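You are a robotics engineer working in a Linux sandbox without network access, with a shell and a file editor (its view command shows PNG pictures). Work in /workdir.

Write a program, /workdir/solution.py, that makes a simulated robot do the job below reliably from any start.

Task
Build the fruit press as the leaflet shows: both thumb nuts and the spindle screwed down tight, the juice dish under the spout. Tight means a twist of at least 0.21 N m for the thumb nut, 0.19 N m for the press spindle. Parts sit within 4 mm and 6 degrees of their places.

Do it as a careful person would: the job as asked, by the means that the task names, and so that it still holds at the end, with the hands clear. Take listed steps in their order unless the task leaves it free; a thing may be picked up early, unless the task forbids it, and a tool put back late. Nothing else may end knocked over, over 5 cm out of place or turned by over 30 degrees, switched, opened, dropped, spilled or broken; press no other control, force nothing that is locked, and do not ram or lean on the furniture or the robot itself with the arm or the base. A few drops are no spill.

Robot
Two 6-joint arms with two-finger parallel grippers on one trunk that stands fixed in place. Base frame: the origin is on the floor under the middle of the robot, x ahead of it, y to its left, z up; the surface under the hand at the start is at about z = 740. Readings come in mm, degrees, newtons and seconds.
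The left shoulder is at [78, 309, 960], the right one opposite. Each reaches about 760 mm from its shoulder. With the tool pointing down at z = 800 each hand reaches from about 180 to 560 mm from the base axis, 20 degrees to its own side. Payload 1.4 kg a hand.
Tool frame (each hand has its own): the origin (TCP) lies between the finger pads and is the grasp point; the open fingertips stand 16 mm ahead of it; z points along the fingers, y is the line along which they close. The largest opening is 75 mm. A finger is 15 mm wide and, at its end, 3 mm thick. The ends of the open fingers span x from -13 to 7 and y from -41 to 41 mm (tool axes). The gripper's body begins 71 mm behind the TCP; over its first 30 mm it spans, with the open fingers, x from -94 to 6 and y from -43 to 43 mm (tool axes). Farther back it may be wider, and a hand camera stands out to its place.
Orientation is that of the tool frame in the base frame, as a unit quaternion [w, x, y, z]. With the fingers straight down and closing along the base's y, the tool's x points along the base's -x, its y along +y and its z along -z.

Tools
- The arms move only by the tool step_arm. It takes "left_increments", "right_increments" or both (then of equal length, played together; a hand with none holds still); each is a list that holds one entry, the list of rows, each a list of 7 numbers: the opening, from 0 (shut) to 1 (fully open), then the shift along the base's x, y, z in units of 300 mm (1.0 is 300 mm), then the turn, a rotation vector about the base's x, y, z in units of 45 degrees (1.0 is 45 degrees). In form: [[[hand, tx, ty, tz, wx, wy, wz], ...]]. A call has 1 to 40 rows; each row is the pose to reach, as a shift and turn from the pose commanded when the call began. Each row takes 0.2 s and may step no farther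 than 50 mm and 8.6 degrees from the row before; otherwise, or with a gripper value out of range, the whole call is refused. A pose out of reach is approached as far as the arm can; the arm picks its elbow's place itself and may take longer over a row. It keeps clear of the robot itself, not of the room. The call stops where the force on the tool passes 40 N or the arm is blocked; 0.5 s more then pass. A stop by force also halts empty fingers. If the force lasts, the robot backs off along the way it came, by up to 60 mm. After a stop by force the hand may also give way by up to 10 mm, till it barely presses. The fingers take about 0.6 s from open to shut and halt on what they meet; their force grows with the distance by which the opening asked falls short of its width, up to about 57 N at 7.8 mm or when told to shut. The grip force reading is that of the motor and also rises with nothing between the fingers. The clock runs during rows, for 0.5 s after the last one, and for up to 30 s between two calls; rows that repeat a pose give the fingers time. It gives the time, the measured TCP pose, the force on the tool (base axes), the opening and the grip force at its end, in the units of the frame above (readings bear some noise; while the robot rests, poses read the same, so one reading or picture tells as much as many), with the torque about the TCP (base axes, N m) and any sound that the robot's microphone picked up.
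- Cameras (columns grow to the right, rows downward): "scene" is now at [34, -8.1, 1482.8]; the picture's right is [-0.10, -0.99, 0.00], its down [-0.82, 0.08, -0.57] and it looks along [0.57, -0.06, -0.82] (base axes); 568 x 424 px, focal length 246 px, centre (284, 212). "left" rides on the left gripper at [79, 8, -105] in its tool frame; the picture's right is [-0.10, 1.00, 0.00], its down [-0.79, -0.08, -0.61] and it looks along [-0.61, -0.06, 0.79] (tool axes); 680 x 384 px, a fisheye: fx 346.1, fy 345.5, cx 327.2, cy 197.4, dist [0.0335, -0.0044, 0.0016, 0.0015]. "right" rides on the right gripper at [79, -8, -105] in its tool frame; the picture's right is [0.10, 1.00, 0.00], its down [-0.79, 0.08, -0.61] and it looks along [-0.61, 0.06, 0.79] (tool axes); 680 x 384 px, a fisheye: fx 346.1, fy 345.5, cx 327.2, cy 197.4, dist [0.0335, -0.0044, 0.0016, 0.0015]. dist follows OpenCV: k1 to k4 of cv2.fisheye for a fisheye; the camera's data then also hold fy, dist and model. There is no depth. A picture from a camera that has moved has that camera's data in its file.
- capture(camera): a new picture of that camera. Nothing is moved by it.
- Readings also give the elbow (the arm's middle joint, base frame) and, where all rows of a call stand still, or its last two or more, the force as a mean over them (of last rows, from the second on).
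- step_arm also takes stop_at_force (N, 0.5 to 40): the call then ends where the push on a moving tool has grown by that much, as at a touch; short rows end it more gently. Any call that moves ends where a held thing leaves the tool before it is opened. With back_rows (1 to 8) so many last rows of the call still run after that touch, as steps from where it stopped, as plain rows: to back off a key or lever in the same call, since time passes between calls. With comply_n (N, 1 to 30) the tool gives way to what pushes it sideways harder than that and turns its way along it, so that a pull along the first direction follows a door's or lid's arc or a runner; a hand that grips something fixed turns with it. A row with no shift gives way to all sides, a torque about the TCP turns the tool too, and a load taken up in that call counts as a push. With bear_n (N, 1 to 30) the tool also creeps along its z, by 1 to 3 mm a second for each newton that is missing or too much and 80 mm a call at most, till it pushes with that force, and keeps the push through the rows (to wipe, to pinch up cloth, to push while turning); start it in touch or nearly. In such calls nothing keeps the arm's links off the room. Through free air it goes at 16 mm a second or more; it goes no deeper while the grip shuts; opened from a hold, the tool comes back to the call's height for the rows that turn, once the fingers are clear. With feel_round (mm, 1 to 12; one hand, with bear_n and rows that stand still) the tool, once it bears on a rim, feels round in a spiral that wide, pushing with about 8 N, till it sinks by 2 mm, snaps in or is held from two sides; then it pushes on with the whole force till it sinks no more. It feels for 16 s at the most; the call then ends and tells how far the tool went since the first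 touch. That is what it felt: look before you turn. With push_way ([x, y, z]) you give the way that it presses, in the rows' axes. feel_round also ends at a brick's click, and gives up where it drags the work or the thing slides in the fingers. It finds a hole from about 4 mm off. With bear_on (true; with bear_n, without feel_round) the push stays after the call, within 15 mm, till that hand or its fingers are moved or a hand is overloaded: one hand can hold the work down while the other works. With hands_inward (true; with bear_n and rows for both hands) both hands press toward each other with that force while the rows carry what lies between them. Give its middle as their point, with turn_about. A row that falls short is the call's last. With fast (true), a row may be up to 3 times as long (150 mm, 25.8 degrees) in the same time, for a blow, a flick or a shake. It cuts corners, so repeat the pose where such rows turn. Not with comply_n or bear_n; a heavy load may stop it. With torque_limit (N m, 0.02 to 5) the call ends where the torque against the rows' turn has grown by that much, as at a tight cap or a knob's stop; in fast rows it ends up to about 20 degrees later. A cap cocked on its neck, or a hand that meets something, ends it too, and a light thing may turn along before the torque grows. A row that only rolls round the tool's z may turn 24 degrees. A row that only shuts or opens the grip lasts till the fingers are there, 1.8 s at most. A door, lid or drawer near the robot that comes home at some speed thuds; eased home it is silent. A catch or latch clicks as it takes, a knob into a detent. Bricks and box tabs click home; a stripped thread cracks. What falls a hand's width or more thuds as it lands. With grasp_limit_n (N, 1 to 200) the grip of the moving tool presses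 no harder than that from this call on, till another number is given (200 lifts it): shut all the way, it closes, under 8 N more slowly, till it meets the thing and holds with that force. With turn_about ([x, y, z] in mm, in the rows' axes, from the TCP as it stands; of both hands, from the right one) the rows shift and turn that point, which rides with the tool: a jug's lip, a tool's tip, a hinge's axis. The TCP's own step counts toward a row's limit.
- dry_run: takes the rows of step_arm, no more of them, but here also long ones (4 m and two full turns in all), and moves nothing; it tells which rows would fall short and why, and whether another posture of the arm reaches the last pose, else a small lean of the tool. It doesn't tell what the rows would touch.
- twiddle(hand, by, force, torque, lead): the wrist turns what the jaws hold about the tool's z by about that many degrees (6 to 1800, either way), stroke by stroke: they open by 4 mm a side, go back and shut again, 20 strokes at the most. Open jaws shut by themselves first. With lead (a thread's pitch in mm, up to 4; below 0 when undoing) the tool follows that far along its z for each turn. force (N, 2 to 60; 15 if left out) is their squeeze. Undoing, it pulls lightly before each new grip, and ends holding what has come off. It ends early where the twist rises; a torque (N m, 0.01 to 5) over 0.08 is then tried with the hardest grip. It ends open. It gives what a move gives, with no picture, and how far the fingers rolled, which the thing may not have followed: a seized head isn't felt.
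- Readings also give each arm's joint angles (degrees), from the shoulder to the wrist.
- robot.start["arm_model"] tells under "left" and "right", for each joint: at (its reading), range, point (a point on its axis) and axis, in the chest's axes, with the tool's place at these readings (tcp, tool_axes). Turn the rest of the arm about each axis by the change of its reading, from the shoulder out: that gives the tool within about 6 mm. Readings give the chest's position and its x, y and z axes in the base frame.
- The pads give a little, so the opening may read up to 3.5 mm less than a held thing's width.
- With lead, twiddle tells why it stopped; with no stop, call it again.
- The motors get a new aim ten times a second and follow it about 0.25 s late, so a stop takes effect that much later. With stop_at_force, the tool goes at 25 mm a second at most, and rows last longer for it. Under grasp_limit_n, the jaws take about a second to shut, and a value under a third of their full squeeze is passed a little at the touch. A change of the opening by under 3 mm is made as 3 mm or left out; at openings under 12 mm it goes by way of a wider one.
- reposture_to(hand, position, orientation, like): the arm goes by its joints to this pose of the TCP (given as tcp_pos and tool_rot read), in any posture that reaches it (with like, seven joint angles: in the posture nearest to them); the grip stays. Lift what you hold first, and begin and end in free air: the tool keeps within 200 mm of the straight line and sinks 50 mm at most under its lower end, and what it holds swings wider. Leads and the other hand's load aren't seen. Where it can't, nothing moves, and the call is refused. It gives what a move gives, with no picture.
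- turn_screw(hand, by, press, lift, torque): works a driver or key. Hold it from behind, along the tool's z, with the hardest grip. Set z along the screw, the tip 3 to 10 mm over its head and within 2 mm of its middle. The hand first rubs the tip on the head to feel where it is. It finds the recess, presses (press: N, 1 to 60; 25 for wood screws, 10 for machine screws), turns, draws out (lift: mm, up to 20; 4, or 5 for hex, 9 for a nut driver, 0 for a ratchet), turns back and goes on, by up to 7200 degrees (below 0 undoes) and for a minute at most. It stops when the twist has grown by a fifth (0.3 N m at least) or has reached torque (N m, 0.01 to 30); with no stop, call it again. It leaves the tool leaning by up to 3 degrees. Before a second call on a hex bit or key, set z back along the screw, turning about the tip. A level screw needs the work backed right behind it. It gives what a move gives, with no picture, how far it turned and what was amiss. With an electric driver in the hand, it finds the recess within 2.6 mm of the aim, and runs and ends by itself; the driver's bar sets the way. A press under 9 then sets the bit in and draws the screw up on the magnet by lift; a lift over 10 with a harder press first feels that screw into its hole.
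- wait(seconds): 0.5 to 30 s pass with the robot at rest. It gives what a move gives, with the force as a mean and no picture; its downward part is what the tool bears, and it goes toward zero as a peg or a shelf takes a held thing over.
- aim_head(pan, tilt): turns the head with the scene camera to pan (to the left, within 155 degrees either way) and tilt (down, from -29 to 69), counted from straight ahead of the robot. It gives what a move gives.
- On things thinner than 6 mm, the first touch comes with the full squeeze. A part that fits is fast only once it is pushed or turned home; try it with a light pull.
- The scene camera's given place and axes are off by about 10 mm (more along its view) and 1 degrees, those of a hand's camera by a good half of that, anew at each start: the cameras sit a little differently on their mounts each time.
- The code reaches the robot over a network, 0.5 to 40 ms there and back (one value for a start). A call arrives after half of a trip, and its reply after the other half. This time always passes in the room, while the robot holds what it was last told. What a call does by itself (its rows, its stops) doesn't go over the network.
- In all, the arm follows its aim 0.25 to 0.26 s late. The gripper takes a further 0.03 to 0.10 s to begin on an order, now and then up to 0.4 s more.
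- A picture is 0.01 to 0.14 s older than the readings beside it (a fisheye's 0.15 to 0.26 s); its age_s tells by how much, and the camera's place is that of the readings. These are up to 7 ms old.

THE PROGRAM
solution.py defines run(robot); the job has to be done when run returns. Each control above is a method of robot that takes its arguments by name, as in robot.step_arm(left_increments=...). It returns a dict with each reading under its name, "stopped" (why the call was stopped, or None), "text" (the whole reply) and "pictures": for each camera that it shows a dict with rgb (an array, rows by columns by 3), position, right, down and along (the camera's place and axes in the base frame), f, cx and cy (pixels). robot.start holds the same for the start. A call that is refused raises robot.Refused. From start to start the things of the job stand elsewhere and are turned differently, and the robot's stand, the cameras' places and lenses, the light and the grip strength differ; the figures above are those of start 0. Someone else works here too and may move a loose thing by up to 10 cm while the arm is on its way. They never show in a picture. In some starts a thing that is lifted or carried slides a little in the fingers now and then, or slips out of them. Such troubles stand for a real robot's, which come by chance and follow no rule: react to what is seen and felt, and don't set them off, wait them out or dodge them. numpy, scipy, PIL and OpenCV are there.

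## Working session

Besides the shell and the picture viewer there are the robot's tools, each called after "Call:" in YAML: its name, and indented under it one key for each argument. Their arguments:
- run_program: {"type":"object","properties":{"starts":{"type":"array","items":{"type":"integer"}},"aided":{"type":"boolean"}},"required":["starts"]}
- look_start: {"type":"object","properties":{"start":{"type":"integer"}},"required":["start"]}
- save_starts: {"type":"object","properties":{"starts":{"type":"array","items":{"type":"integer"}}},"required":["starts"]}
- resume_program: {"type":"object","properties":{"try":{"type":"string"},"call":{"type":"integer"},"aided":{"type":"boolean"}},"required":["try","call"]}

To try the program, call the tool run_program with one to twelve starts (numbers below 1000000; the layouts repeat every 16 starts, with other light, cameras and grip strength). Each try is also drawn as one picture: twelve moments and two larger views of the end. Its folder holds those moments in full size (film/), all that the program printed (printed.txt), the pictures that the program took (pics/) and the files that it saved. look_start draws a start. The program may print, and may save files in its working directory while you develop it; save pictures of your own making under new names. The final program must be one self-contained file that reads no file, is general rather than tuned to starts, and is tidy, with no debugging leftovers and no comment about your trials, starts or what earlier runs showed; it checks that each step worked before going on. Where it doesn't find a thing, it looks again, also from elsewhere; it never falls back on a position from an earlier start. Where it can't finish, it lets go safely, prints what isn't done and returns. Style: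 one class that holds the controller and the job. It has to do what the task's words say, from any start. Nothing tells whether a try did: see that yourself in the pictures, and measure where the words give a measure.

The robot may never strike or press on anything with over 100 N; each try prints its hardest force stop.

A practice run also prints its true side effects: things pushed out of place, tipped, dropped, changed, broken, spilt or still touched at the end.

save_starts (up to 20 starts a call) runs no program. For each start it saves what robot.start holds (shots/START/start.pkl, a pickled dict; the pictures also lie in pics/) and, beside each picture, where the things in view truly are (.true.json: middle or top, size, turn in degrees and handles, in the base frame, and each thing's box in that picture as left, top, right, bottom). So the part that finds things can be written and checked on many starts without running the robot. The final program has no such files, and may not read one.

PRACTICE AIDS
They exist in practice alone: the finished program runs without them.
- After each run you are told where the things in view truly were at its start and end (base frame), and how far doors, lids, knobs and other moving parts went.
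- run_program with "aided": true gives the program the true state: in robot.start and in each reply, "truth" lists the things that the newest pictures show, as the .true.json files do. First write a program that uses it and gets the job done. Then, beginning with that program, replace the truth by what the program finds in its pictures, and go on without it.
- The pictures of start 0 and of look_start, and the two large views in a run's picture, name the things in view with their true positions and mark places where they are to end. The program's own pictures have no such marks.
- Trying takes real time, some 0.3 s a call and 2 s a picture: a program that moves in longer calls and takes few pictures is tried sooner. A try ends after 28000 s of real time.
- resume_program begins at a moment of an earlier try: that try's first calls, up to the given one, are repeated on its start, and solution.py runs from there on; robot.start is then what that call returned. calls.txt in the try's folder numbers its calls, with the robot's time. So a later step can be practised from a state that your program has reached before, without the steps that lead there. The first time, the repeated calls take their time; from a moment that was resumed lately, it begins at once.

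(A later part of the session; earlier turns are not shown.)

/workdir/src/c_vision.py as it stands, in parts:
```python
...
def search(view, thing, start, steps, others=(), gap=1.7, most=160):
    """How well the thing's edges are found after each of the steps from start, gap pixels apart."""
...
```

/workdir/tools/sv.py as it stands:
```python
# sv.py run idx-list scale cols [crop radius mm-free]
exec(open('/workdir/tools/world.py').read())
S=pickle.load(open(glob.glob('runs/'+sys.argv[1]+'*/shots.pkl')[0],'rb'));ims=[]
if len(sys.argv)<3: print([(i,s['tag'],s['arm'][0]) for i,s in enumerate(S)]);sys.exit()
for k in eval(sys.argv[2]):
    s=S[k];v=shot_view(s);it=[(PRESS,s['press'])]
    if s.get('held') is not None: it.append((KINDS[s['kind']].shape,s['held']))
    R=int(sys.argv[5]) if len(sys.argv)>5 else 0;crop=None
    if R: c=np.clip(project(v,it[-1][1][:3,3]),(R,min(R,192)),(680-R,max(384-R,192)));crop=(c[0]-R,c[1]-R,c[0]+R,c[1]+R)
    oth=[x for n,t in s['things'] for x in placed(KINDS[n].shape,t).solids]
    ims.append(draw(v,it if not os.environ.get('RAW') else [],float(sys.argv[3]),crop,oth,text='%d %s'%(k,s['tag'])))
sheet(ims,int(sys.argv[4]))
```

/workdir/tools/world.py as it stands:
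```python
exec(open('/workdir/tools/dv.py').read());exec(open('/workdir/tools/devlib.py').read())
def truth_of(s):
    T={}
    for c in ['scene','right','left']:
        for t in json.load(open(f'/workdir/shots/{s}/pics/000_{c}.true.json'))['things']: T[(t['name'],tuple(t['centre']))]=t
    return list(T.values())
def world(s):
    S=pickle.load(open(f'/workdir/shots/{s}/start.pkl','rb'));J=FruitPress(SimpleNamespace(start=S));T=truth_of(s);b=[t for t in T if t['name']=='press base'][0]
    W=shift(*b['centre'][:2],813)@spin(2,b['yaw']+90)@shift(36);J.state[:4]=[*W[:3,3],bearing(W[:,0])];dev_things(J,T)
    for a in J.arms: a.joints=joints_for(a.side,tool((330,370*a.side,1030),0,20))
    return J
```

View /workdir/view/a.png

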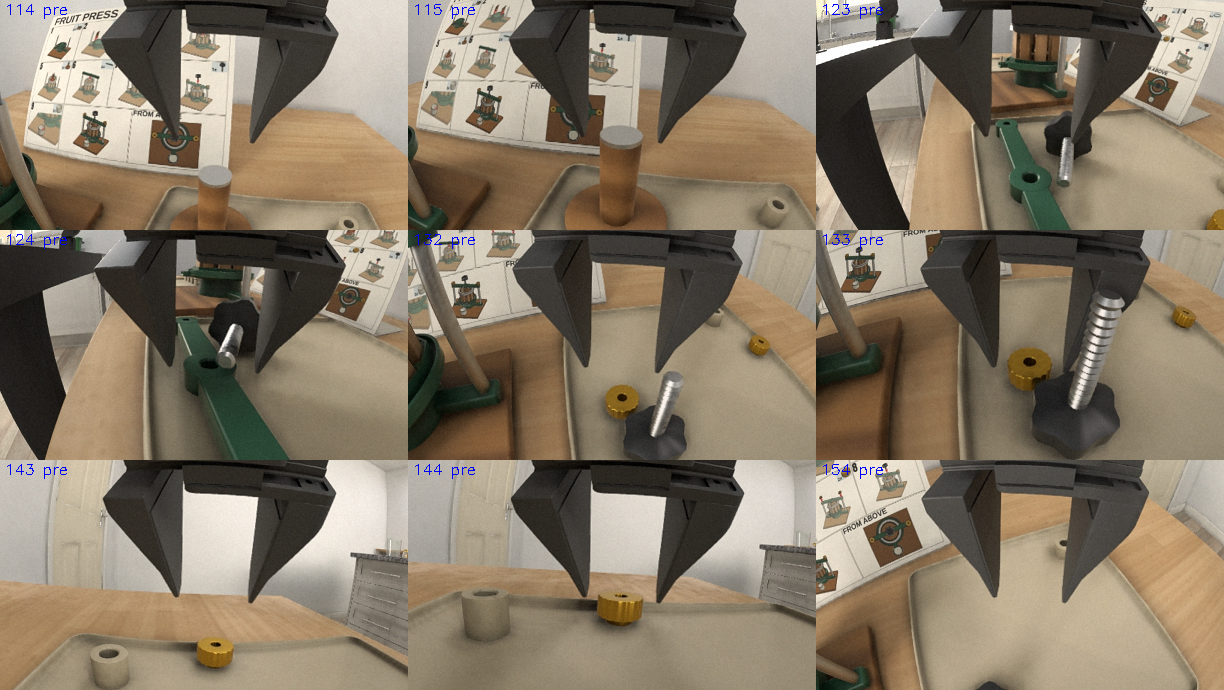

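```bash
cd /workdir; f=runs/040_start34/out.txt; n=$(grep -n TROUBLE $f | head -1 | cut -d: -f1); sed -n "$((n-6)),$((n+1))p" $f | cut -c1-230; grep -n "TROUBLE\|^==\|hunt stave\|closer\|   at" $f | awk -F: -v n=$n '$1>n' | grep -v "at \[.*lean 0\.\(0\|1\|2\)" | cut -c1-150 | head -40
```

```text
==  stave left w 9 tilt 40.00 pinch [ 0.  0. 78.] merits 7 5.95 at [-15.45  47.55] t 202.10
sight stave 0.84 38 [ 0.69  2.54 -1.22 -0.24  0.01  1.59] #26
sight stave 0.63 31 [ 0.51 -0.14 -0.09 -0.02 -0.22 -0.47] #27
 home [ 0.31  0.37 -0.31]
grasp [-1.5  0.4 -1.2 -0.  -0.3  0.3] w 8.20
   [113 step_arm stopped=stopped in row 17 (left hand): the held thing left the tool; the commanded pose is now the measured one] heard: thud | stopped in row 17 (left hand): the held thing left the tool; the commanded pose is now
TROUBLE the left arm was stopped on its way t 229.90 #28 #29 #30 #31 #32 #33 #34 #35 #36 #37 #38
leaflet 0.72 [-30.66  -4.08  -1.43  -0.32   0.66  -0.29]
83:   at [453.29 313.16 740.5 ] lean 0.30
86:   at [369.4  416.19 745.5 ] lean 0.50
88:   at [ 499.84 -286.76  772.  ] lean 88.67
90:   at [ 527.75 -226.07  745.5 ] lean 0.32
94:   at [ 404.31 -174.39  745.5 ] lean 0.53
96:   at [ 402.23 -362.36  745.5 ] lean 0.46
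98:   at [ 329.8  -294.21  745.5 ] lean 0.34
99:hunt stave 0.65/80 0.38/84 0.40/58 0.32/61 #39 #40 #41
100:closer 0.45 [(np.float64(0.61), 22), (np.float64(0.48), 10), (np.float64(0.64), 37)] #42 #43 #44
101:closer 0.24 [(np.float64(0.37), 19), (np.float64(0.32), 12), (np.float64(0.32), 24)] #45 #46 #47
102:closer 0.17 [(np.float64(0.29), 21), (np.float64(0.14), 11), (np.float64(0.28), 21)]
103:hunt stave 0.65/80 0.38/84 0.40/58 0.32/61 #48 #49 #50
104:closer 0.51 [(np.float64(0.56), 20), (np.float64(0.55), 11), (np.float64(0.69), 40)] #51 #52 #53
105:closer 0.31 [(np.float64(0.43), 22), (np.float64(0.32), 12), (np.float64(0.32), 24)] #54 #55 #56
106:closer 0.17 [(np.float64(0.25), 18), (np.float64(0.18), 14), (np.float64(0.29), 22)]
107:hunt stave 0.65/80 0.38/84 0.40/58 0.32/61 #57 #58 #59
108:closer 0.47 [(np.float64(0.69), 25), (np.float64(0.48), 11), (np.float64(0.62), 36)] #60 #61 #62
109:closer 0.33 [(np.float64(0.34), 19), (np.float64(0.32), 12), (np.float64(0.3), 21)] #63 #64 #65
110:closer 0.19 [(np.float64(0.28), 20), (np.float64(0.16), 12), (np.float64(0.29), 22)]
111:hunt stave 0.65/80 0.38/84 0.40/58 0.32/61 #66 #67 #68
112:closer 0.44 [(np.float64(0.82), 28), (np.float64(0.82), 14), (np.float64(0.62), 36)]
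113:   at [592.05  50.72 760.  ] lean 91.40
114:TROUBLE no grip suits the stave t 454.10 #69 #70 #71 #72 #73 #74 #75 #76 #77 #78 #79
122:   at [369.78 416.41 745.5 ] lean 0.86
124:closer 0.57 [(np.float64(0.55), 46), (np.float64(0.72), 86), (np.float64(0.82), 89)]
125:   at [ 498.96 -287.08  772.  ] lean 89.56
127:   at [ 526.31 -227.2   745.5 ] lean 0.72
131:   at [ 402.63 -361.98  745.5 ] lean 1.23
133:   at [ 404.29 -174.32  745.5 ] lean 0.84
135:   at [ 330.04 -294.32  745.5 ] lean 0.62
136:hunt stave 0.49/114 0.47/107 0.52/48 0.40/90 #83 #84 #85
137:closer 0.27 [(np.float64(0.5), 38), (np.float64(0.16), 12), (np.float64(0.5), 38)] #86 #87 #88
138:closer 0.27 [(np.float64(0.49), 39), (np.float64(0.33), 25), (np.float64(0.15), 12)] #89 #90 #91
139:closer 0.63 [(np.float64(0.6), 9), (np.float64(0.25), 1), (np.float64(0.74), 31)] #92 #93 #94
140:closer 0.28 [(np.float64(0.5), 38), (np.float64(0.0), 0), (np.float64(0.53), 40)]
141:hunt stave 0.49/114 0.47/107 0.52/48 0.40/90 #95 #96 #97
142:closer 0.27 [(np.float64(0.5), 38), (np.float64(0.16), 12), (np.float64(0.49), 37)] #98 #99 #100
143:closer 0.27 [(np.float64(0.49), 39), (np.float64(0.32), 24), (np.float64(0.15), 12)] #101 #102 #103
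144:closer 0.67 [(np.float64(0.56), 9), (0.0, 0), (np.float64(0.66), 27)] #104 #105 #106
145:closer 0.21 [(np.float64(0.48), 38), (np.float64(0.06), 5), (np.float64(0.5), 38)]
```

```bash
cd /workdir && f=runs/040_start38/out.txt; n=$(grep -n "==  hoop" $f | head -1 | cut -d: -f1); sed -n "$n,\$p" $f | cut -c1-190 | head -64
```

```text
==  hoop left w 13.50 tilt 0.00 pinch [  0. -56.  16.] merits 7 2.59 at [0. 0.] t 715.20
sight hoop 0.99 83 [-1.03 -0.34 -2.26  0.08  0.19 -0.  ] #105
sight hoop 0.87 73 [-0.16  0.25  0.21  0.04 -0.1  -0.  ] #106
 home [ 1.27 -0.25  1.13]
grasp [ 0.2  0.  -1.2 -0.   0.1  0.2] w 11.50
 see l False 0.55 54 True 0.99 75 grip [-2.9 -0.5 -4.9 -3.9  0.3  1. ] sd [0.6 0.6 0.7] #107
 see r True 0.75 48 False 0.43 33 grip [-2.9 -0.5 -4.9 -3.9  0.3  1. ] sd [0.6 0.6 0.8] #108
 see r True 0.72 59 False 0.00 0 grip [-2.9 -0.5 -4.9 -3.9  0.3  1. ] sd [0.6 0.6 0.8] #109
 see l True 0.62 66 True 0.95 72 grip [-3.  -0.5 -4.8 -4.2  0.3  1.1] sd [0.3 0.3 0.5] #110
lined up [-0.5  0.2 20.8 -0.4  0.5 -0. ]
circled False [-0.2  1.  15.7  0.1  0.3 -0.1] trim [0. 0. 0.] F [1.9, -0.6, -1.0]
circled False [-1.3 -1.7  8.9 -0.3  0.5  0.1] trim [ 0.17 -0.76  0.  ] F [0.5, -0.2, 0.7]
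circled False [-0.8 -2.5  9.  -0.8  0.4  0.1] trim [ 0.17 -0.76  0.  ] F [-0.3, 1.2, 0.5]
 see l True 0.64 70 True 0.95 72 grip [-3.  -0.4 -4.8 -4.4  0.4  1.1] sd [0.3 0.3 0.6] #111
entered [-1.3 -2.7  8.5 -1.1  0.5  0. ] needs 7.80
 see r True 0.78 54 False 0.00 0 grip [-3.  -0.4 -4.8 -4.4  0.4  1.1] sd [0.9 1.  1.3] #112
 see r True 0.67 55 False 0.37 28 grip [-3.  -0.4 -4.8 -4.4  0.4  1.1] sd [0.9 1.  1.3] #113
 see l True 0.63 66 True 0.96 73 grip [-3.  -0.5 -4.9 -4.5  0.6  1.1] sd [0.3 0.3 0.6] #114
lined up [-0.2 -0.2 21.9 -0.3 -0.  -0.1]
circled False [ 0.4  0.6 15.6  0.1 -0.2 -0. ] trim [0. 0. 0.] F [1.4, -1.3, -0.2]
circled False [-0.8 -1.9  8.6 -0.6  0.1 -0. ] trim [-0.3  -0.45  0.  ] F [0.8, -1.8, 0.0]
circled False [-1.6 -3.4  8.8 -1.1  0.4 -0. ] trim [-0.3  -0.45  0.  ] F [2.2, -2.0, 1.5]
 see l True 0.69 74 True 0.93 71 grip [-3.  -0.5 -5.  -4.6  0.5  1.1] sd [0.3 0.3 0.6] #115
entered [-1.6 -3.8  8.5 -1.3  0.5 -0. ] needs 7.80
 see r True 0.82 70 False 0.41 32 grip [-3.  -0.5 -5.  -4.6  0.5  1.1] sd [0.9 1.  1.3] #116
 see r True 0.72 59 False 0.00 0 grip [-3.  -0.5 -5.  -4.6  0.5  1.1] sd [0.9 1.  1.3] #117
 see l True 0.73 70 True 0.96 73 grip [-3.  -0.5 -4.9 -4.6  0.6  1.1] sd [0.3 0.3 0.6] #118
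lined up [-0.6 -1.1 23.7 -0.4  0.3 -0.1]
circled False [ 0.3  0.2 15.9  0.2 -0.1 -0. ] trim [0. 0. 0.] F [0.2, -0.8, -2.1]
circled False [-0.7 -2.4  9.1 -0.6  0.2 -0. ] trim [-0.26 -0.18  0.  ] F [3.2, -2.6, 1.4]
circled False [-0.4 -3.8  9.2 -1.1  0.3  0.1] trim [-0.26 -0.18  0.  ] F [6.8, -4.8, 3.1]
 see l True 0.62 68 True 0.97 74 grip [-3.  -0.4 -5.  -4.7  0.6  1.2] sd [0.3 0.3 0.6] #119
entered [-1.5 -3.4  8.3 -1.2  0.4 -0. ] needs 7.80
 see r True 0.73 44 False 0.00 0 grip [-3.  -0.4 -5.  -4.7  0.6  1.2] sd [0.9 1.  1.3] #120
 see r True 0.67 55 False 0.00 0 grip [-3.  -0.4 -5.  -4.7  0.6  1.2] sd [0.9 1.  1.3] #121
 see l True 0.79 75 True 0.95 72 grip [-2.9 -0.4 -5.  -4.7  0.6  1.2] sd [0.3 0.3 0.5] #122
lined up [ 0.4 -0.8 22.5 -0.4  0.2 -0. ]
circled False [-0.   0.7 13.9  0.1 -0.1  0. ] trim [0. 0. 0.] F [2.7, -2.4, -1.3]
circled False [-1.4 -2.6  8.5 -0.9  0.3  0. ] trim [ 0.01 -0.58  0.  ] F [2.3, -2.0, 0.9]
circled False [-1.1 -3.4  8.3 -1.2  0.3 -0. ] trim [ 0.01 -0.58  0.  ] F [2.4, -1.4, 1.8]
 see l True 0.67 74 True 0.96 73 grip [-3.  -0.4 -5.  -4.8  0.6  1.2] sd [0.3 0.3 0.6] #123
entered [-1.3 -3.7  8.  -1.4  0.4 -0. ] needs 7.80
TROUBLE the hoop does not go in t 855.80
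 see l True 0.81 38 True 0.96 73 grip [-2.9 -0.5 -5.1 -4.8  0.5  1.2] sd [0.5 0.4 0.7] #124
set down [-0.3 -0.2 -0.1  0.   0.   0. ]
==  hoop left w 13.50 tilt 0.00 pinch [ 0. 56. 16.] merits 7 2.55 at [0. 0.] t 881.40
sight hoop 0.99 88 [-0.81 -1.1  -1.12 -0.19 -0.13  0.  ] #125
sight hoop 0.98 81 [ 0.29 -0.08  0.21 -0.09 -0.01 -0.  ] #126
 home [-0.44  0.16 -1.09]
 home [-0.51  0.19 -1.05]
 home [-0.05 -0.07 -0.69]
grasp [-0.5 -0.2 -0.1  0.3 -0.2 -0. ] w 12.20
 see l False 0.50 117 True 0.67 49 grip [-2.2  0.1 -6.1  4.7  0.1 -0.8] sd [0.6 0.6 0.8] #127
 see r True 0.87 105 False 0.39 31 grip [-2.2  0.1 -6.1  4.7  0.1 -0.8] sd [0.6 0.6 0.8] #128
 see r True 0.79 41 False 0.33 19 grip [-2.2  0.1 -6.1  4.7  0.1 -0.8] sd [0.6 0.6 0.8] #129
 see l True 0.72 169 True 0.79 58 grip [-2.3  0.1 -6.2  4.8  0.2 -0.8] sd [0.3 0.3 0.5] #130
lined up [ 1.6  0.1 19.3 -0.3  0.1  0.3]
circled False [ 0.4 -0.  16.  -0.1 -0.   0.2] trim [0. 0. 0.] F [2.3, -1.5, 0.0]
circled False [-0.8 -2.5  8.9 -0.9  0.3  0.2] trim [-0.34  0.03  0.  ] F [2.4, -1.6, 0.0]
circled False [-1.  -2.5  8.8 -1.1  0.4  0.2] trim [-0.34  0.03  0.  ] F [0.7, -0.9, 0.5]
 see l True 0.72 174 True 0.75 55 grip [-2.3  0.1 -6.2  5.1  0.3 -0.9] sd [0.3 0.3 0.6] #131
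entered [-1.1 -2.4  8.7 -1.3  0.7  0.2] needs 7.80
 see r True 0.86 101 False 0.41 32 grip [-2.3  0.1 -6.2  5.1  0.3 -0.9] sd [1.2 0.6 1.3] #132
 see r True 0.78 42 False 0.00 0 grip [-2.3  0.1 -6.3  5.1  0.3 -0.9] sd [1.2 0.6 1.3] #133
```

```bash
cd /workdir && f=runs/040_start38/out.txt; grep -n "TROUBLE\|stopped=\|set down" $f | cut -c1-260 | head; sed -n '/^entered \[-1.1 -2.4/,$p' $f | grep -n "circled\|entered\|lined\|TROUBLE\|stopped" | cut -c1-170 | tail -22; python tools/sv.py 040_start38 "[108,109,111,112,123,129,131]" 0.8 3
```

```text
258:TROUBLE the hoop does not go in t 855.80
260:set down [-0.3 -0.2 -0.1  0.   0.   0. ]
305:TROUBLE the hoop does not go in t 1028.30
308:TROUBLE row 1 steps farther than a row can; nothing moved t 1039.10
309:TROUBLE row 1 steps farther than a row can; nothing moved t 1039.10
310:TROUBLE row 1 steps farther than a row can; nothing moved t 1039.10
311:TROUBLE row 1 steps farther than a row can; nothing moved t 1039.10
1:entered [-1.1 -2.4  8.7 -1.3  0.7  0.2] needs 7.80
5:lined up [ 0.5  0.4 22.  -0.5  0.2  0.2]
6:circled False [ 0.5  1.2 14.8  0.2 -0.1 -0. ] trim [0. 0. 0.] F [-6.2, 2.8, -4.4]
7:circled False [-1.3 -2.1  8.1 -0.5  0.2 -0.1] trim [-0.39 -1.    0.  ] F [-4.7, 1.6, -0.6]
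8:circled False [-1.7 -2.4  8.5 -0.8  0.5 -0.1] trim [-0.39 -1.    0.  ] F [3.1, -2.4, 1.1]
10:entered [-1.3 -2.5  8.1 -1.   0.5  0. ] needs 7.80
14:lined up [-0.6 -0.8 24.1 -0.4  0.3 -0. ]
15:circled False [ 0.1  0.9 14.4  0.1 -0.2 -0.1] trim [0. 0. 0.] F [4.7, -3.2, -0.8]
16:circled False [-1.4 -1.7  8.5 -0.7  0.3 -0.1] trim [-0.09 -0.71  0.  ] F [6.8, -3.8, 2.0]
17:circled False [-1.8 -2.5  8.4 -1.   0.5 -0.1] trim [-0.09 -0.71  0.  ] F [2.2, -0.9, 1.2]
19:entered [-1.3 -2.6  8.1 -1.1  0.4 -0. ] needs 7.80
23:lined up [-0.1 -0.2 22.7 -0.5  0.4  0. ]
24:circled False [ 1.1  1.3 11.5  0.6 -0.4  0. ] trim [0. 0. 0.] F [3.6, -1.9, -1.8]
25:circled False [-1.6 -1.6  8.4 -0.5  0.2  0.1] trim [-0.89 -1.07  0.  ] F [3.0, -0.4, 0.0]
26:circled False [-2.3 -2.9  8.2 -1.   0.5  0. ] trim [-0.89 -1.07  0.  ] F [-0.2, 0.9, 0.5]
28:entered [-2.5 -3.   8.1 -1.1  0.4  0. ] needs 7.80
29:TROUBLE the hoop does not go in t 1028.30
32:TROUBLE row 1 steps farther than a row can; nothing moved t 1039.10
33:TROUBLE row 1 steps farther than a row can; nothing moved t 1039.10
34:TROUBLE row 1 steps farther than a row can; nothing moved t 1039.10
35:TROUBLE row 1 steps farther than a row can; nothing moved t 1039.10
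```

View /workdir/view/a.png

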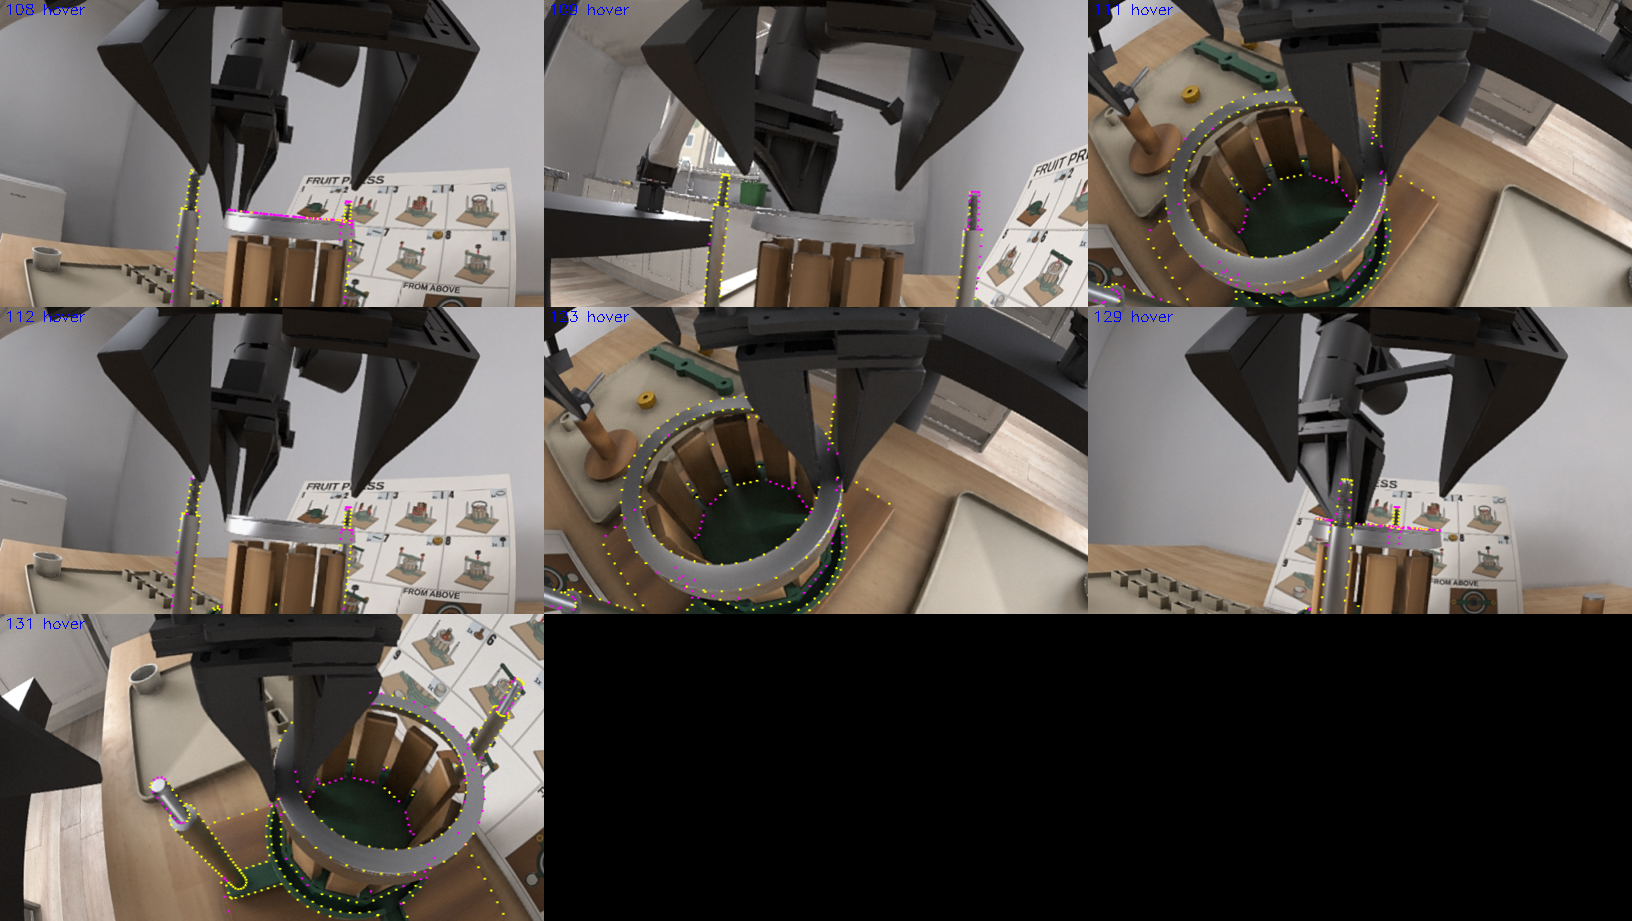

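```bash
cd /workdir && f=runs/040_start38/out.txt; sed -n 305,308p $f | cut -c1-250; tail -12 runs/040_start38/calls.txt | cut -c1-200; for s in 32 33 35 37 41 46; do echo "== $s"; sed -n '/==  hoop/,/==  pressing/p' runs/040_start$s/out.txt | grep "==  hoop\|entered\|inspect\|TROUBLE" | cut -c1-130; done; python - <<'E'
import cv2,glob,numpy as np
fs=sorted(glob.glob('/workdir/runs/040_start38/film/*'));print(fs[-3:])
E
```

```text
TROUBLE the hoop does not go in t 1028.30
 see l False 0.26 29 False 0.26 18 grip [-2.4  0.2 -6.6  5.5  0.4 -0.9] sd [1.7 1.5 1.7]
 see l False 0.26 29 False 0.22 15 grip [-2.4  0.2 -6.6  5.5  0.4 -0.9] sd [4.1 3.4 3.9] #144
TROUBLE row 1 steps farther than a row can; nothing moved t 1039.10
498 1013.7 s capture
499 1014.6 s step_arm
500 1018.1 s step_arm
501 1023.9 s step_arm
502 1026.0 s step_arm
503 1026.4 s capture
504 1028.3 s step_arm
505 1031.8 s step_arm
506 1039.1 s step_arm
507 1039.4 s capture
508 1039.8 s capture
509 1040.1 s capture
== 32
==  hoop left w 13.50 tilt 40.00 pinch [  0. -56.  16.] merits 5.67 1.85 at [0. 0.] t 733.10
entered [-0.6 -0.   6.   0.  -0.4  0. ] needs 7.80
inspect hoop 0.62 111 [-3.8  0.5  0.5 -0.3  0.  -0. ] #117 #118
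== 33
==  hoop left w 13.50 tilt 40.00 pinch [ 0. 56. 16.] merits 5.65 1.39 at [0. 0.] t 752.90
entered [ 0.6 -0.2  6.1 -0.1 -0.2  0.2] needs 7.80
inspect hoop 0.64 117 [-0.3  0.6 -0.6 -0.1  0.6  0. ] #121 #122
== 35
==  hoop left w 13.50 tilt 0.00 pinch [ 0. 56. 16.] merits 6.98 2.44 at [0. 0.] t 771.70
entered [ 0.5  0.5  8.3 -0.3 -0.7  0.2] needs 7.80
entered [ 0.9 -1.3  8.5 -0.2 -0.9 -0. ] needs 7.80
entered [ 1.2 -1.3  8.3 -0.3 -0.8  0. ] needs 7.80
entered [ 2.3 -2.6  8.4 -0.5 -1.   0. ] needs 7.80
TROUBLE the hoop does not go in t 914.80
==  hoop left w 13.50 tilt 0.00 pinch [ 0. 56. 16.] merits 7 2.60 at [0. 0.] t 932.40
entered [ 2.  -1.2  7.8 -0.7 -0.9  0.1] needs 7.80
inspect hoop 0.82 142 [ 0.  -0.6 -0.2 -0.3  0.5 -0. ] #137 #138
== 37
==  hoop left w 13.50 tilt 30.00 pinch [  0. -56.  16.] merits 5.87 1.35 at [0. 0.] t 798.70
TROUBLE a pose is out of reach t 837.80
==  hoop left w 13.50 tilt 40.00 pinch [  0. -56.  16.] merits 4.43 1.15 at [0. 0.] t 857.90
entered [ 5.9  1.9  5.6 -0.4 -0.9 -0.3] needs 7.80
inspect hoop 0.72 139 [ 1.6 -1.6 -0.3 -0.2  0.1  0. ] #131 #132
== 41
==  hoop left w 13.50 tilt 40.00 pinch [ 0. 56. 16.] merits 6.25 1.57 at [0. 0.] t 690.90
entered [ 0.7 -0.6  4.4 -0.1 -0.   0.1] needs 7.80
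inspect hoop 0.69 124 [-1.2  0.3 -0.   0.2  0.5 -0. ] #112 #113
== 46
==  hoop left w 13.50 tilt 40.00 pinch [ 0. 56. 16.] merits 5.54 1.63 at [0. 0.] t 680.40
entered [-0.3  0.1  5.6 -0.1 -0.   0. ] needs 7.80
inspect hoop 0.71 137 [-0.5  0.7 -0.3  0.   0.5 -0. ] #109 #110
['/workdir/runs/040_start38/film/09_748s.png', '/workdir/runs/040_start38/film/10_979s.png', '/workdir/runs/040_start38/film/11_1043s.png']
```

View /workdir/runs/040_start38/film.png

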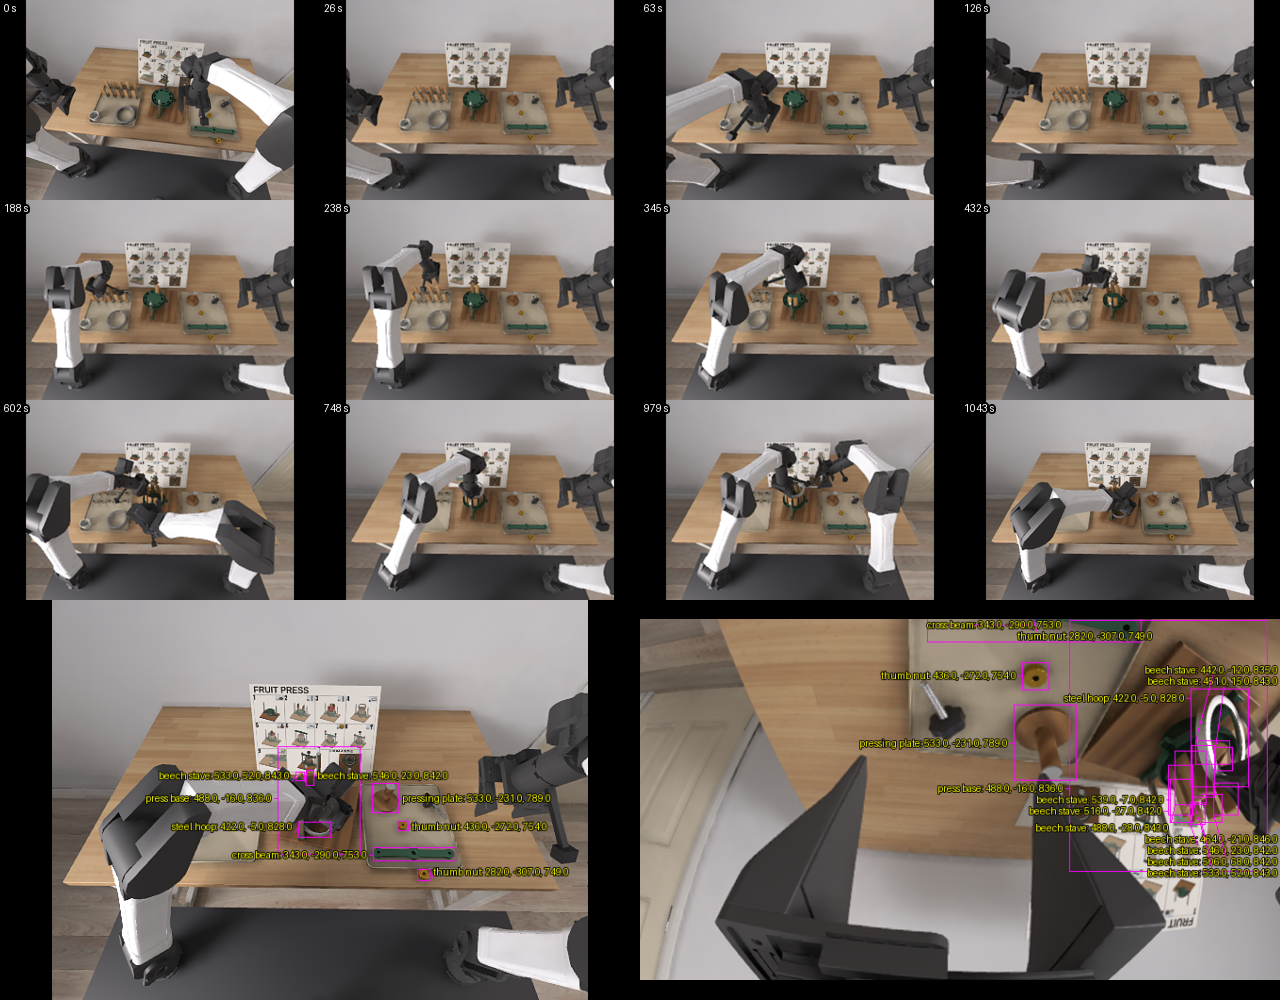

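```bash
cd /workdir
f=runs/040_start34/out.txt; sed -n 80,85p $f | cut -c1-250; grep -n "TROUBLE\|^==\|stopped=\|lean 9\|lean 8[0-9]" $f | grep -v "772\. " | cut -c1-130 | sed -n 3,40p; python tools/sv.py 040_start34 "[32,33,34,35,36,37,39,40,41]" 0.7 3
```

```text
hunt tray 0.83/218
   at [ 438.06 -296.39  740.5 ] lean 0.18
hunt tray 0.76/193
   at [453.29 313.16 740.5 ] lean 0.30
pockets 0.08,0.11 0.74,0.74 0.78,0.80 0.04,0.13 0.76,0.79 0.72,0.69 0.82,0.80 0.02,0.02 0.79,0.84 0.75,0.75 0.01,0.03 0.00,0.01 0.00,0.02 0.21,0.29 0.10,0.24 0.02,0.02 0.01,0.02 0.00,0.00 0.14,0.15 0.09,0.16
hunt juice dish 0.93/148 0.23/37
56:==  stave left w 9 tilt 30.00 pinch [ 0.  0. 78.] merits 7 7 at [15.45 47.55] t 144.60
72:==  stave left w 9 tilt 40.00 pinch [ 0.  0. 78.] merits 7 5.95 at [-15.45  47.55] t 202.10
77:   [113 step_arm stopped=stopped in row 17 (left hand): the held thing left the tool; the commanded pose is now the measured on
78:TROUBLE the left arm was stopped on its way t 229.90 #28 #29 #30 #31 #32 #33 #34 #35 #36 #37 #38
113:   at [592.05  50.72 760.  ] lean 91.40
114:TROUBLE no grip suits the stave t 454.10 #69 #70 #71 #72 #73 #74 #75 #76 #77 #78 #79
186:==  stave left w 9 tilt 40.00 pinch [ 0.  0. 78.] merits 7 5.84 at [-15.45  47.55] t 1180.50
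205:==  stave left w 9 tilt 30.00 pinch [ 0.  0. 78.] merits 6.55 4.93 at [-15.45 -47.55] t 1241.20
221:==  stave left w 23 tilt 50.00 pinch [ 0.  0. 82.] merits 7 0.44 at [ 40.45 -29.39] t 1294.80
237:==  stave left w 23 tilt 50.00 pinch [ 0.  0. 82.] merits 7 0.58 at [50.  0.] t 1348.70
254:==  stave left w 23 tilt 50.00 pinch [-3.  0. 83.] merits 7 2.19 at [-40.45  29.39] t 1397.30
270:==  stave left w 9 tilt 40.00 pinch [ 0.  0. 78.] merits 3.13 3.56 at [40.45 29.39] t 1446.00
289:==  stave left w 23 tilt 50.00 pinch [-3.  0. 83.] merits 7 2.07 at [-40.45 -29.39] t 1501.10
314:   at [ 498.38 -286.99  771.45] lean 90.41
375:TROUBLE no stave is to be seen t 2198.70 #394 #395 #396 #397 #398 #399 #400 #401
385:   at [ 500.44 -287.88  771.45] lean 92.34
446:TROUBLE no stave is to be seen t 2824.60 #522 #523 #524 #525 #526 #527 #528 #529
456:   at [ 498.34 -287.76  771.45] lean 91.95
517:TROUBLE no stave is to be seen t 3483.00 #650 #651 #652 #653 #654 #655 #656 #657
527:   at [ 499.1  -287.12  771.45] lean 91.30
588:TROUBLE no stave is to be seen t 4132.40 #778 #779 #780 #781 #782 #783 #784 #785
598:   at [ 500.55 -288.12  771.45] lean 93.13
659:TROUBLE no stave is to be seen t 4739.20 #906 #907 #908 #909 #910 #911 #912 #913
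669:   at [ 498.06 -287.16  771.45] lean 91.71
730:TROUBLE no stave is to be seen t 5381.80
```

View /workdir/view/a.png

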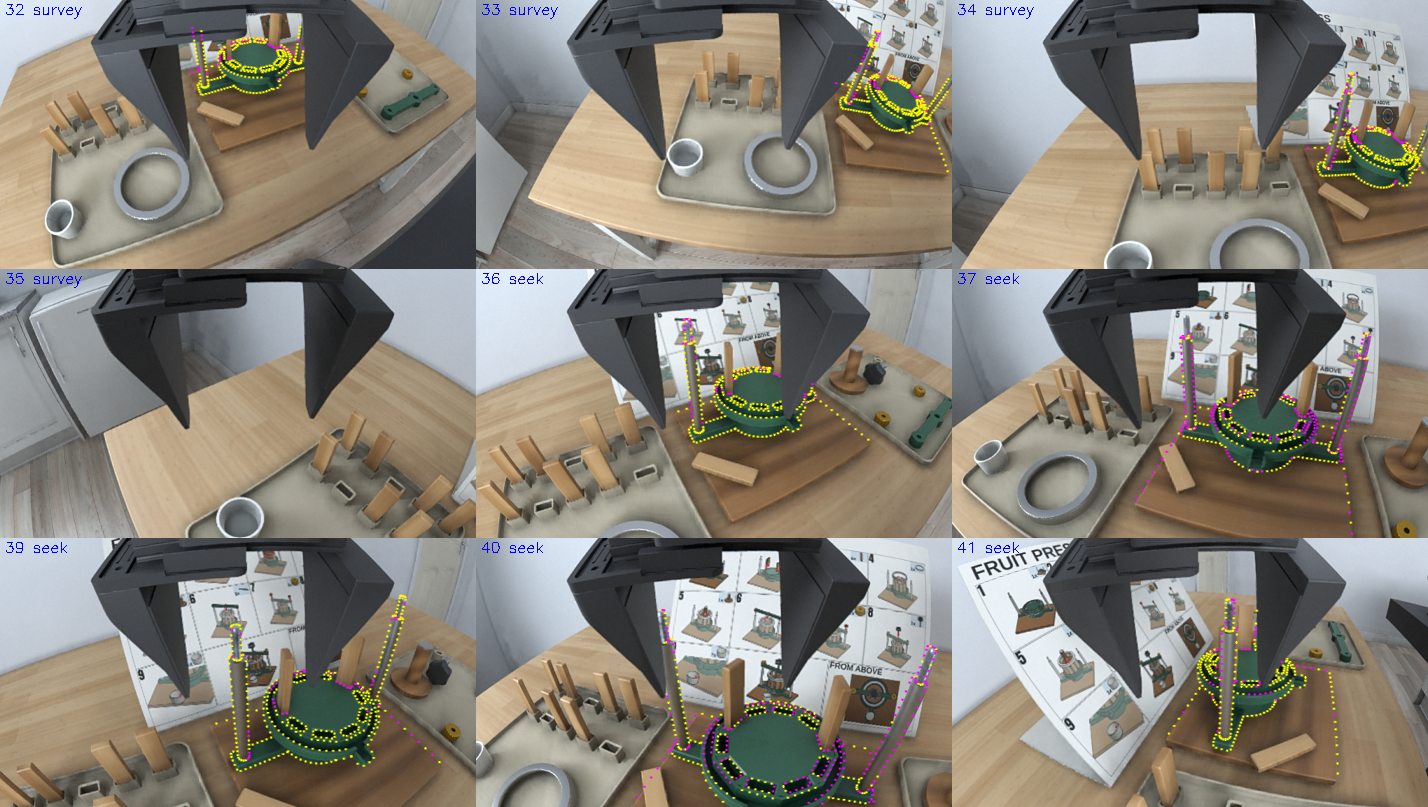

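```bash
cd /workdir && cat > tools/stat.py <<'E'
import re,sys,glob,numpy as np
for f in sorted(glob.glob('/workdir/runs/%s*/out.txt'%sys.argv[1])):
    L=open(f).read().split('\n');out=[];cur=None;n=0
    for l in L:
        if l.startswith('=='): n+=1;cur=dict(n=n,name=re.sub(r' (left|right).*','',l[2:]).strip(),g=[],e=0,miss=0,s=0);out.append(cur)
        elif cur and l.startswith(' see'):
            cur['g'].append(np.array(re.search(r'grip \[(.*?)\]',l).group(1).split(),float));p=l.split();cur['miss']+=p[5]=='False'
        elif cur and l.startswith('entered'): cur['e']+=1
        elif cur and l.startswith('sight'): cur['s']=max(cur['s'],np.linalg.norm(np.array(re.search(r'\[(.*?)\]',l).group(1).split(),float)[:2]))
    s=''
    for c in out:
        if not c['g']: continue
        G=np.array(c['g']);t=np.linalg.norm(G[:,:3],axis=1).max();r=np.linalg.norm(G[:,3:],axis=1).max()
        if t>3.5 or r>3 or c['e']>1 or c['miss']>1 or c['s']>6: s+=' %d%s(%.0fmm %.0fdeg e%d miss%d s%.0f)'%(c['n'],c['name'].split()[-1],t,r,c['e'],c['miss'],c['s'])
    print(f.split('/')[3][4:],s)
E
python tools/stat.py 040; for s in 32 35 46; do echo == $s; grep "^ w " runs/040_start$s/out.txt | awk '$4<20 {printf "%s ", $8}'; echo; grep "slid\|inspect juice\|sweep" runs/040_start$s/out.txt | cut -c1-100; done; grep -A12 "==  pressing" runs/040_start35/out.txt | head -7 | cut -c1-150
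```

```text
start32  1stave(4mm 2deg e1 miss1 s1) 4stave(6mm 2deg e1 miss0 s7) 7stave(2mm 2deg e2 miss2 s2) 8stave(4mm 1deg e1 miss2 s6) 9stave(6mm 3deg e1 miss0 s6) 10stave(3mm 2deg e3 miss0 s9) 11hoop(5mm 5deg e1 miss0 s2) 12plate(2mm 1deg e1 miss0 s8) 15nut(4mm 3deg e1 miss1 s2)
start33  1stave(5mm 2deg e2 miss0 s2) 3stave(5mm 3deg e2 miss3 s4) 5stave(4mm 3deg e1 miss0 s2) 6stave(8mm 3deg e2 miss0 s2) 7stave(4mm 2deg e1 miss0 s3) 8stave(3mm 1deg e1 miss6 s4) 10stave(4mm 3deg e2 miss0 s1) 11hoop(5mm 4deg e1 miss1 s3) 12plate(4mm 2deg e1 miss0 s3) 15nut(3mm 1deg e1 miss2 s3) 16spindle(3mm 6deg e2 miss4 s5)
start34  1stave(7mm 3deg e1 miss0 s6) 4stave(4mm 2deg e1 miss0 s2) 8stave(6mm 4deg e1 miss0 s3) 9stave(5mm 1deg e1 miss2 s2) 10stave(7mm 2deg e1 miss0 s2)
start35  4stave(2mm 1deg e2 miss0 s3) 5stave(5mm 5deg e2 miss0 s5) 7stave(4mm 1deg e1 miss0 s3) 8stave(3mm 1deg e1 miss2 s4) 9stave(4mm 2deg e2 miss0 s2) 11hoop(7mm 6deg e4 miss1 s3) 12hoop(6mm 4deg e1 miss0 s1) 14plate(3mm 2deg e2 miss1 s2) 16nut(1mm 1deg e1 miss2 s2) 17nut(1mm 1deg e1 miss2 s2)
start37  1stave(4mm 3deg e2 miss0 s1) 2stave(5mm 1deg e1 miss0 s6) 3stave(4mm 1deg e1 miss0 s1) 5stave(3mm 1deg e2 miss0 s2) 6stave(5mm 2deg e2 miss0 s4) 7stave(5mm 1deg e1 miss0 s1) 8stave(5mm 1deg e1 miss0 s2) 10stave(5mm 2deg e2 miss0 s3) 11hoop(4mm 3deg e0 miss1 s0) 12hoop(6mm 4deg e1 miss5 s1)
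start38  1stave(6mm 3deg e1 miss0 s5) 3stave(6mm 1deg e1 miss0 s2) 8stave(6mm 1deg e1 miss0 s3) 9stave(5mm 3deg e1 miss0 s5) 10stave(4mm 4deg e2 miss1 s2) 11hoop(6mm 5deg e4 miss8 s1) 12hoop(7mm 6deg e4 miss8 s1)
start41  1stave(6mm 3deg e2 miss0 s3) 5stave(6mm 2deg e1 miss0 s3) 7stave(5mm 1deg e1 miss0 s2) 10stave(4mm 2deg e1 miss0 s3) 11hoop(3mm 4deg e1 miss1 s3) 14nut(1mm 1deg e1 miss2 s2)
start46  1stave(5mm 3deg e1 miss0 s1) 3stave(0mm 0deg e2 miss0 s2) 5stave(4mm 3deg e1 miss0 s3) 6stave(4mm 2deg e1 miss0 s3) 7stave(6mm 4deg e1 miss0 s4) 8stave(4mm 1deg e1 miss0 s2) 10stave(5mm 3deg e1 miss0 s4) 11hoop(8mm 6deg e1 miss3 s1) 12plate(4mm 2deg e1 miss0 s4) 14nut(2mm 2deg e1 miss2 s2) 16nut(1mm 0deg e1 miss2 s1)
== 32
0.43 0.45 0.50 0.35 0.24 0.32 0.63 0.71 0.64 
sweep right 25 84.71 -45.29 t 962.10
sweep left 30 38.80 -91.20 t 1239.00
sweep right 45 85.56 -24.44 t 1511.30
slid [-0.86  0.25 -0.43]
inspect juice dish 0.86 100 [-1.8 -0.1 -0.1 -0.1 -0.5 -0.1] #178 #179
== 35
0.47 0.59 0.45 0.65 0.57 0.43 0.73 0.73 0.79 
sweep right 10 132.14 -87.86 t 1273.20
sweep left 20 39.44 -100.56 t 1531.60
sweep right 30 93.57 -26.43 t 1799.90
slid [-1.86 -0.32 -0.01]
slid [-0.53 -0.31  0.23]
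inspect juice dish 0.89 93 [-0.3 -0.7  0.4 -0.6  0.4 -0. ] #217 #218
== 46
0.30 0.34 0.24 0.72 0.78 0.74 0.51 0.34 0.41 
sweep right 30 83.16 -36.84 t 903.20
sweep left 25 42.60 -87.40 t 1241.70
sweep left 50 22.80 -82.20 t 1516.50
slid [-1.35  0.43 -0.8 ]
slid [-0.61  0.39 -0.79]
inspect juice dish 0.82 95 [-1.2  0.2 -0.6 -0.2 -0.6 -0.1] #175 #176
==  pressing plate right w 29 tilt 30.00 pinch [ 0.  0. 83.] merits 7 7 at [0. 0.] t 982.30
sight pressing plate 0.81 61 [ 1.06 -1.3  -1.64  0.02  0.02 -0.01] #139
sight pressing plate 0.06 5 [ 0.49 -1.14 -0.32  0.18  0.03  0.05] #140
 home [1.65 0.33 0.88]
grasp [-1.2 -0.4 -1.7 -0.1  0.2 -0. ] w 0.00
TROUBLE the fingers missed the pressing plate t 999.90 #141 #142 #143 #144 #145 #146 #147 #148 #149 #150 #151
leaflet 0.63 [ 8.14  5.02 -0.1   0.06 -0.63  2.11]
```

```bash
cd /workdir && for s in 32 33 35 41 46; do echo == $s; grep "^ w \|^sweep\|inspect thumb\|inspect spin" runs/040_start$s/out.txt | awk '/^sweep/{printf "\n%s %s: ",$2,$3} /^ w/{ if($4<20) printf "[%s>%s] ", $7,$8; else printf "%s%s ", substr($8,1,5), ($5=="True"?"!":"")} /^inspect/{match($0,/\[.*\]/); split(substr($0,RSTART+1,RLENGTH-2),a," "); printf "{z %s} ", a[3]}'; echo; done; RAW=1 python tools/sv.py 040_start35 "[139,140,142]" 0.6 3
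```

```text
== 32
{z -0.4} 
right 25: 0.06 0.07 0.09 0.03 0.03 0.08 0.07 0.05 0.02 0.09 0.09 0.05 0.04 -0.12 0.06 -0.02 0.35 [-0.03>0.43] [0.04>0.45] [0.04>0.50] {z -0.6} {z -0.2} 
left 30: 0.12 0.04 0.05 0.06 0.08 0.09 0.12 0.11 0.07 0.11 0.06 0.12 0.09 0.07 0.07 0.08 -0.01! [-0.06>0.35] [0.00>0.24] [-0.02>0.32] {z -0.3} {z 0.2} 
right 45: 0.09 0.11 0.14 0.06 0.18 0.06 -0.00 0.19 0.05 0.09 0.12 -0.04! [0.03>0.63] [-0.04>0.71] [-0.02>0.64] {z 1.2} 
== 33
{z -0.9} 
right 20: 0.04 0.04 0.09 0.03 0.06 0.05 0.03 0.07 0.00 0.05 0.10 0.09 0.09 0.03 0.06 0.10 -0.06! [0.06>0.42] [0.05>0.53] [0.05>0.45] {z -1.4} {z -0.1} 
left 35: 0.10 0.01 0.04 0.05 0.03 0.03 0.01 0.15 0.04 -0.01 0.05 -0.01 0.08 0.05 0.04 0.07 0.09 -0.00 0.03 -0.04! [-0.07>0.58] [-0.01>0.65] [-0.11>0.55] {z -0.3} {z -5.9} {z -4.5} 
== 35
{z -0.6} 
right 10: 0.05 0.09 0.06 0.07 0.05 0.02 0.05 0.07 0.03 0.08 0.08 0.04 -0.09! [-0.00>0.47] [-0.03>0.59] [-0.05>0.45] {z -2.9} {z -0.3} 
left 20: 0.05 0.00 0.07 0.04 -0.05 0.06 0.06 0.05 0.12 0.05 0.05 0.06 0.04 0.07 0.05 0.64 [-0.01>0.65] [-0.03>0.57] [-0.06>0.43] {z -0.4} {z 0.4} 
right 30: 0.07 0.10 0.11 0.13 0.01 0.10 0.12 0.11 0.15 0.12 -0.13! [-0.02>0.73] [0.01>0.73] [0.12>0.79] {z 0.7} 
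== 41
{z -0.8} 
right 15: 0.06 0.10 0.09 0.05 -0.00 0.05 0.10 0.02 -0.04 0.07 0.07 0.09 0.07 0.04 0.05 -0.02! [-0.03>0.45] [0.08>0.57] [0.03>0.55] {z -2.6} {z -0.8} 
left 25: -0.04 0.08 0.06 0.13 0.05 0.05 0.07 -0.01 0.10 0.05 0.12 0.01 0.00 0.02 0.08 0.62 [0.04>0.58] [0.01>0.51] [-0.01>0.57] {z 0.3} 
== 46
{z -1.6} 
right 30: 0.11 0.10 0.09 0.08 0.09 0.05 0.07 0.05 0.10 -0.01 0.04 0.12 0.09 0.09 0.04 0.04 0.07 0.00 -0.14! [0.02>0.30] [-0.03>0.34] [0.02>0.24] {z -0.8} {z -0.7} 
left 25: 0.06 0.09 0.12 0.11 0.10 0.07 0.07 0.07 0.08 0.06 0.02 0.05 0.07 0.08 0.12 0.04 0.69 [-0.05>0.72] [-0.00>0.78] [-0.03>0.74] {z -1.} {z 0.7} 
left 50: 0.09 -0.15 0.14 0.05 0.08 0.13 0.10 -0.14 0.06 0.03 0.14 0.22 [-0.11>0.51] [-0.03>0.34] [0.07>0.41] {z 1.1} 
```

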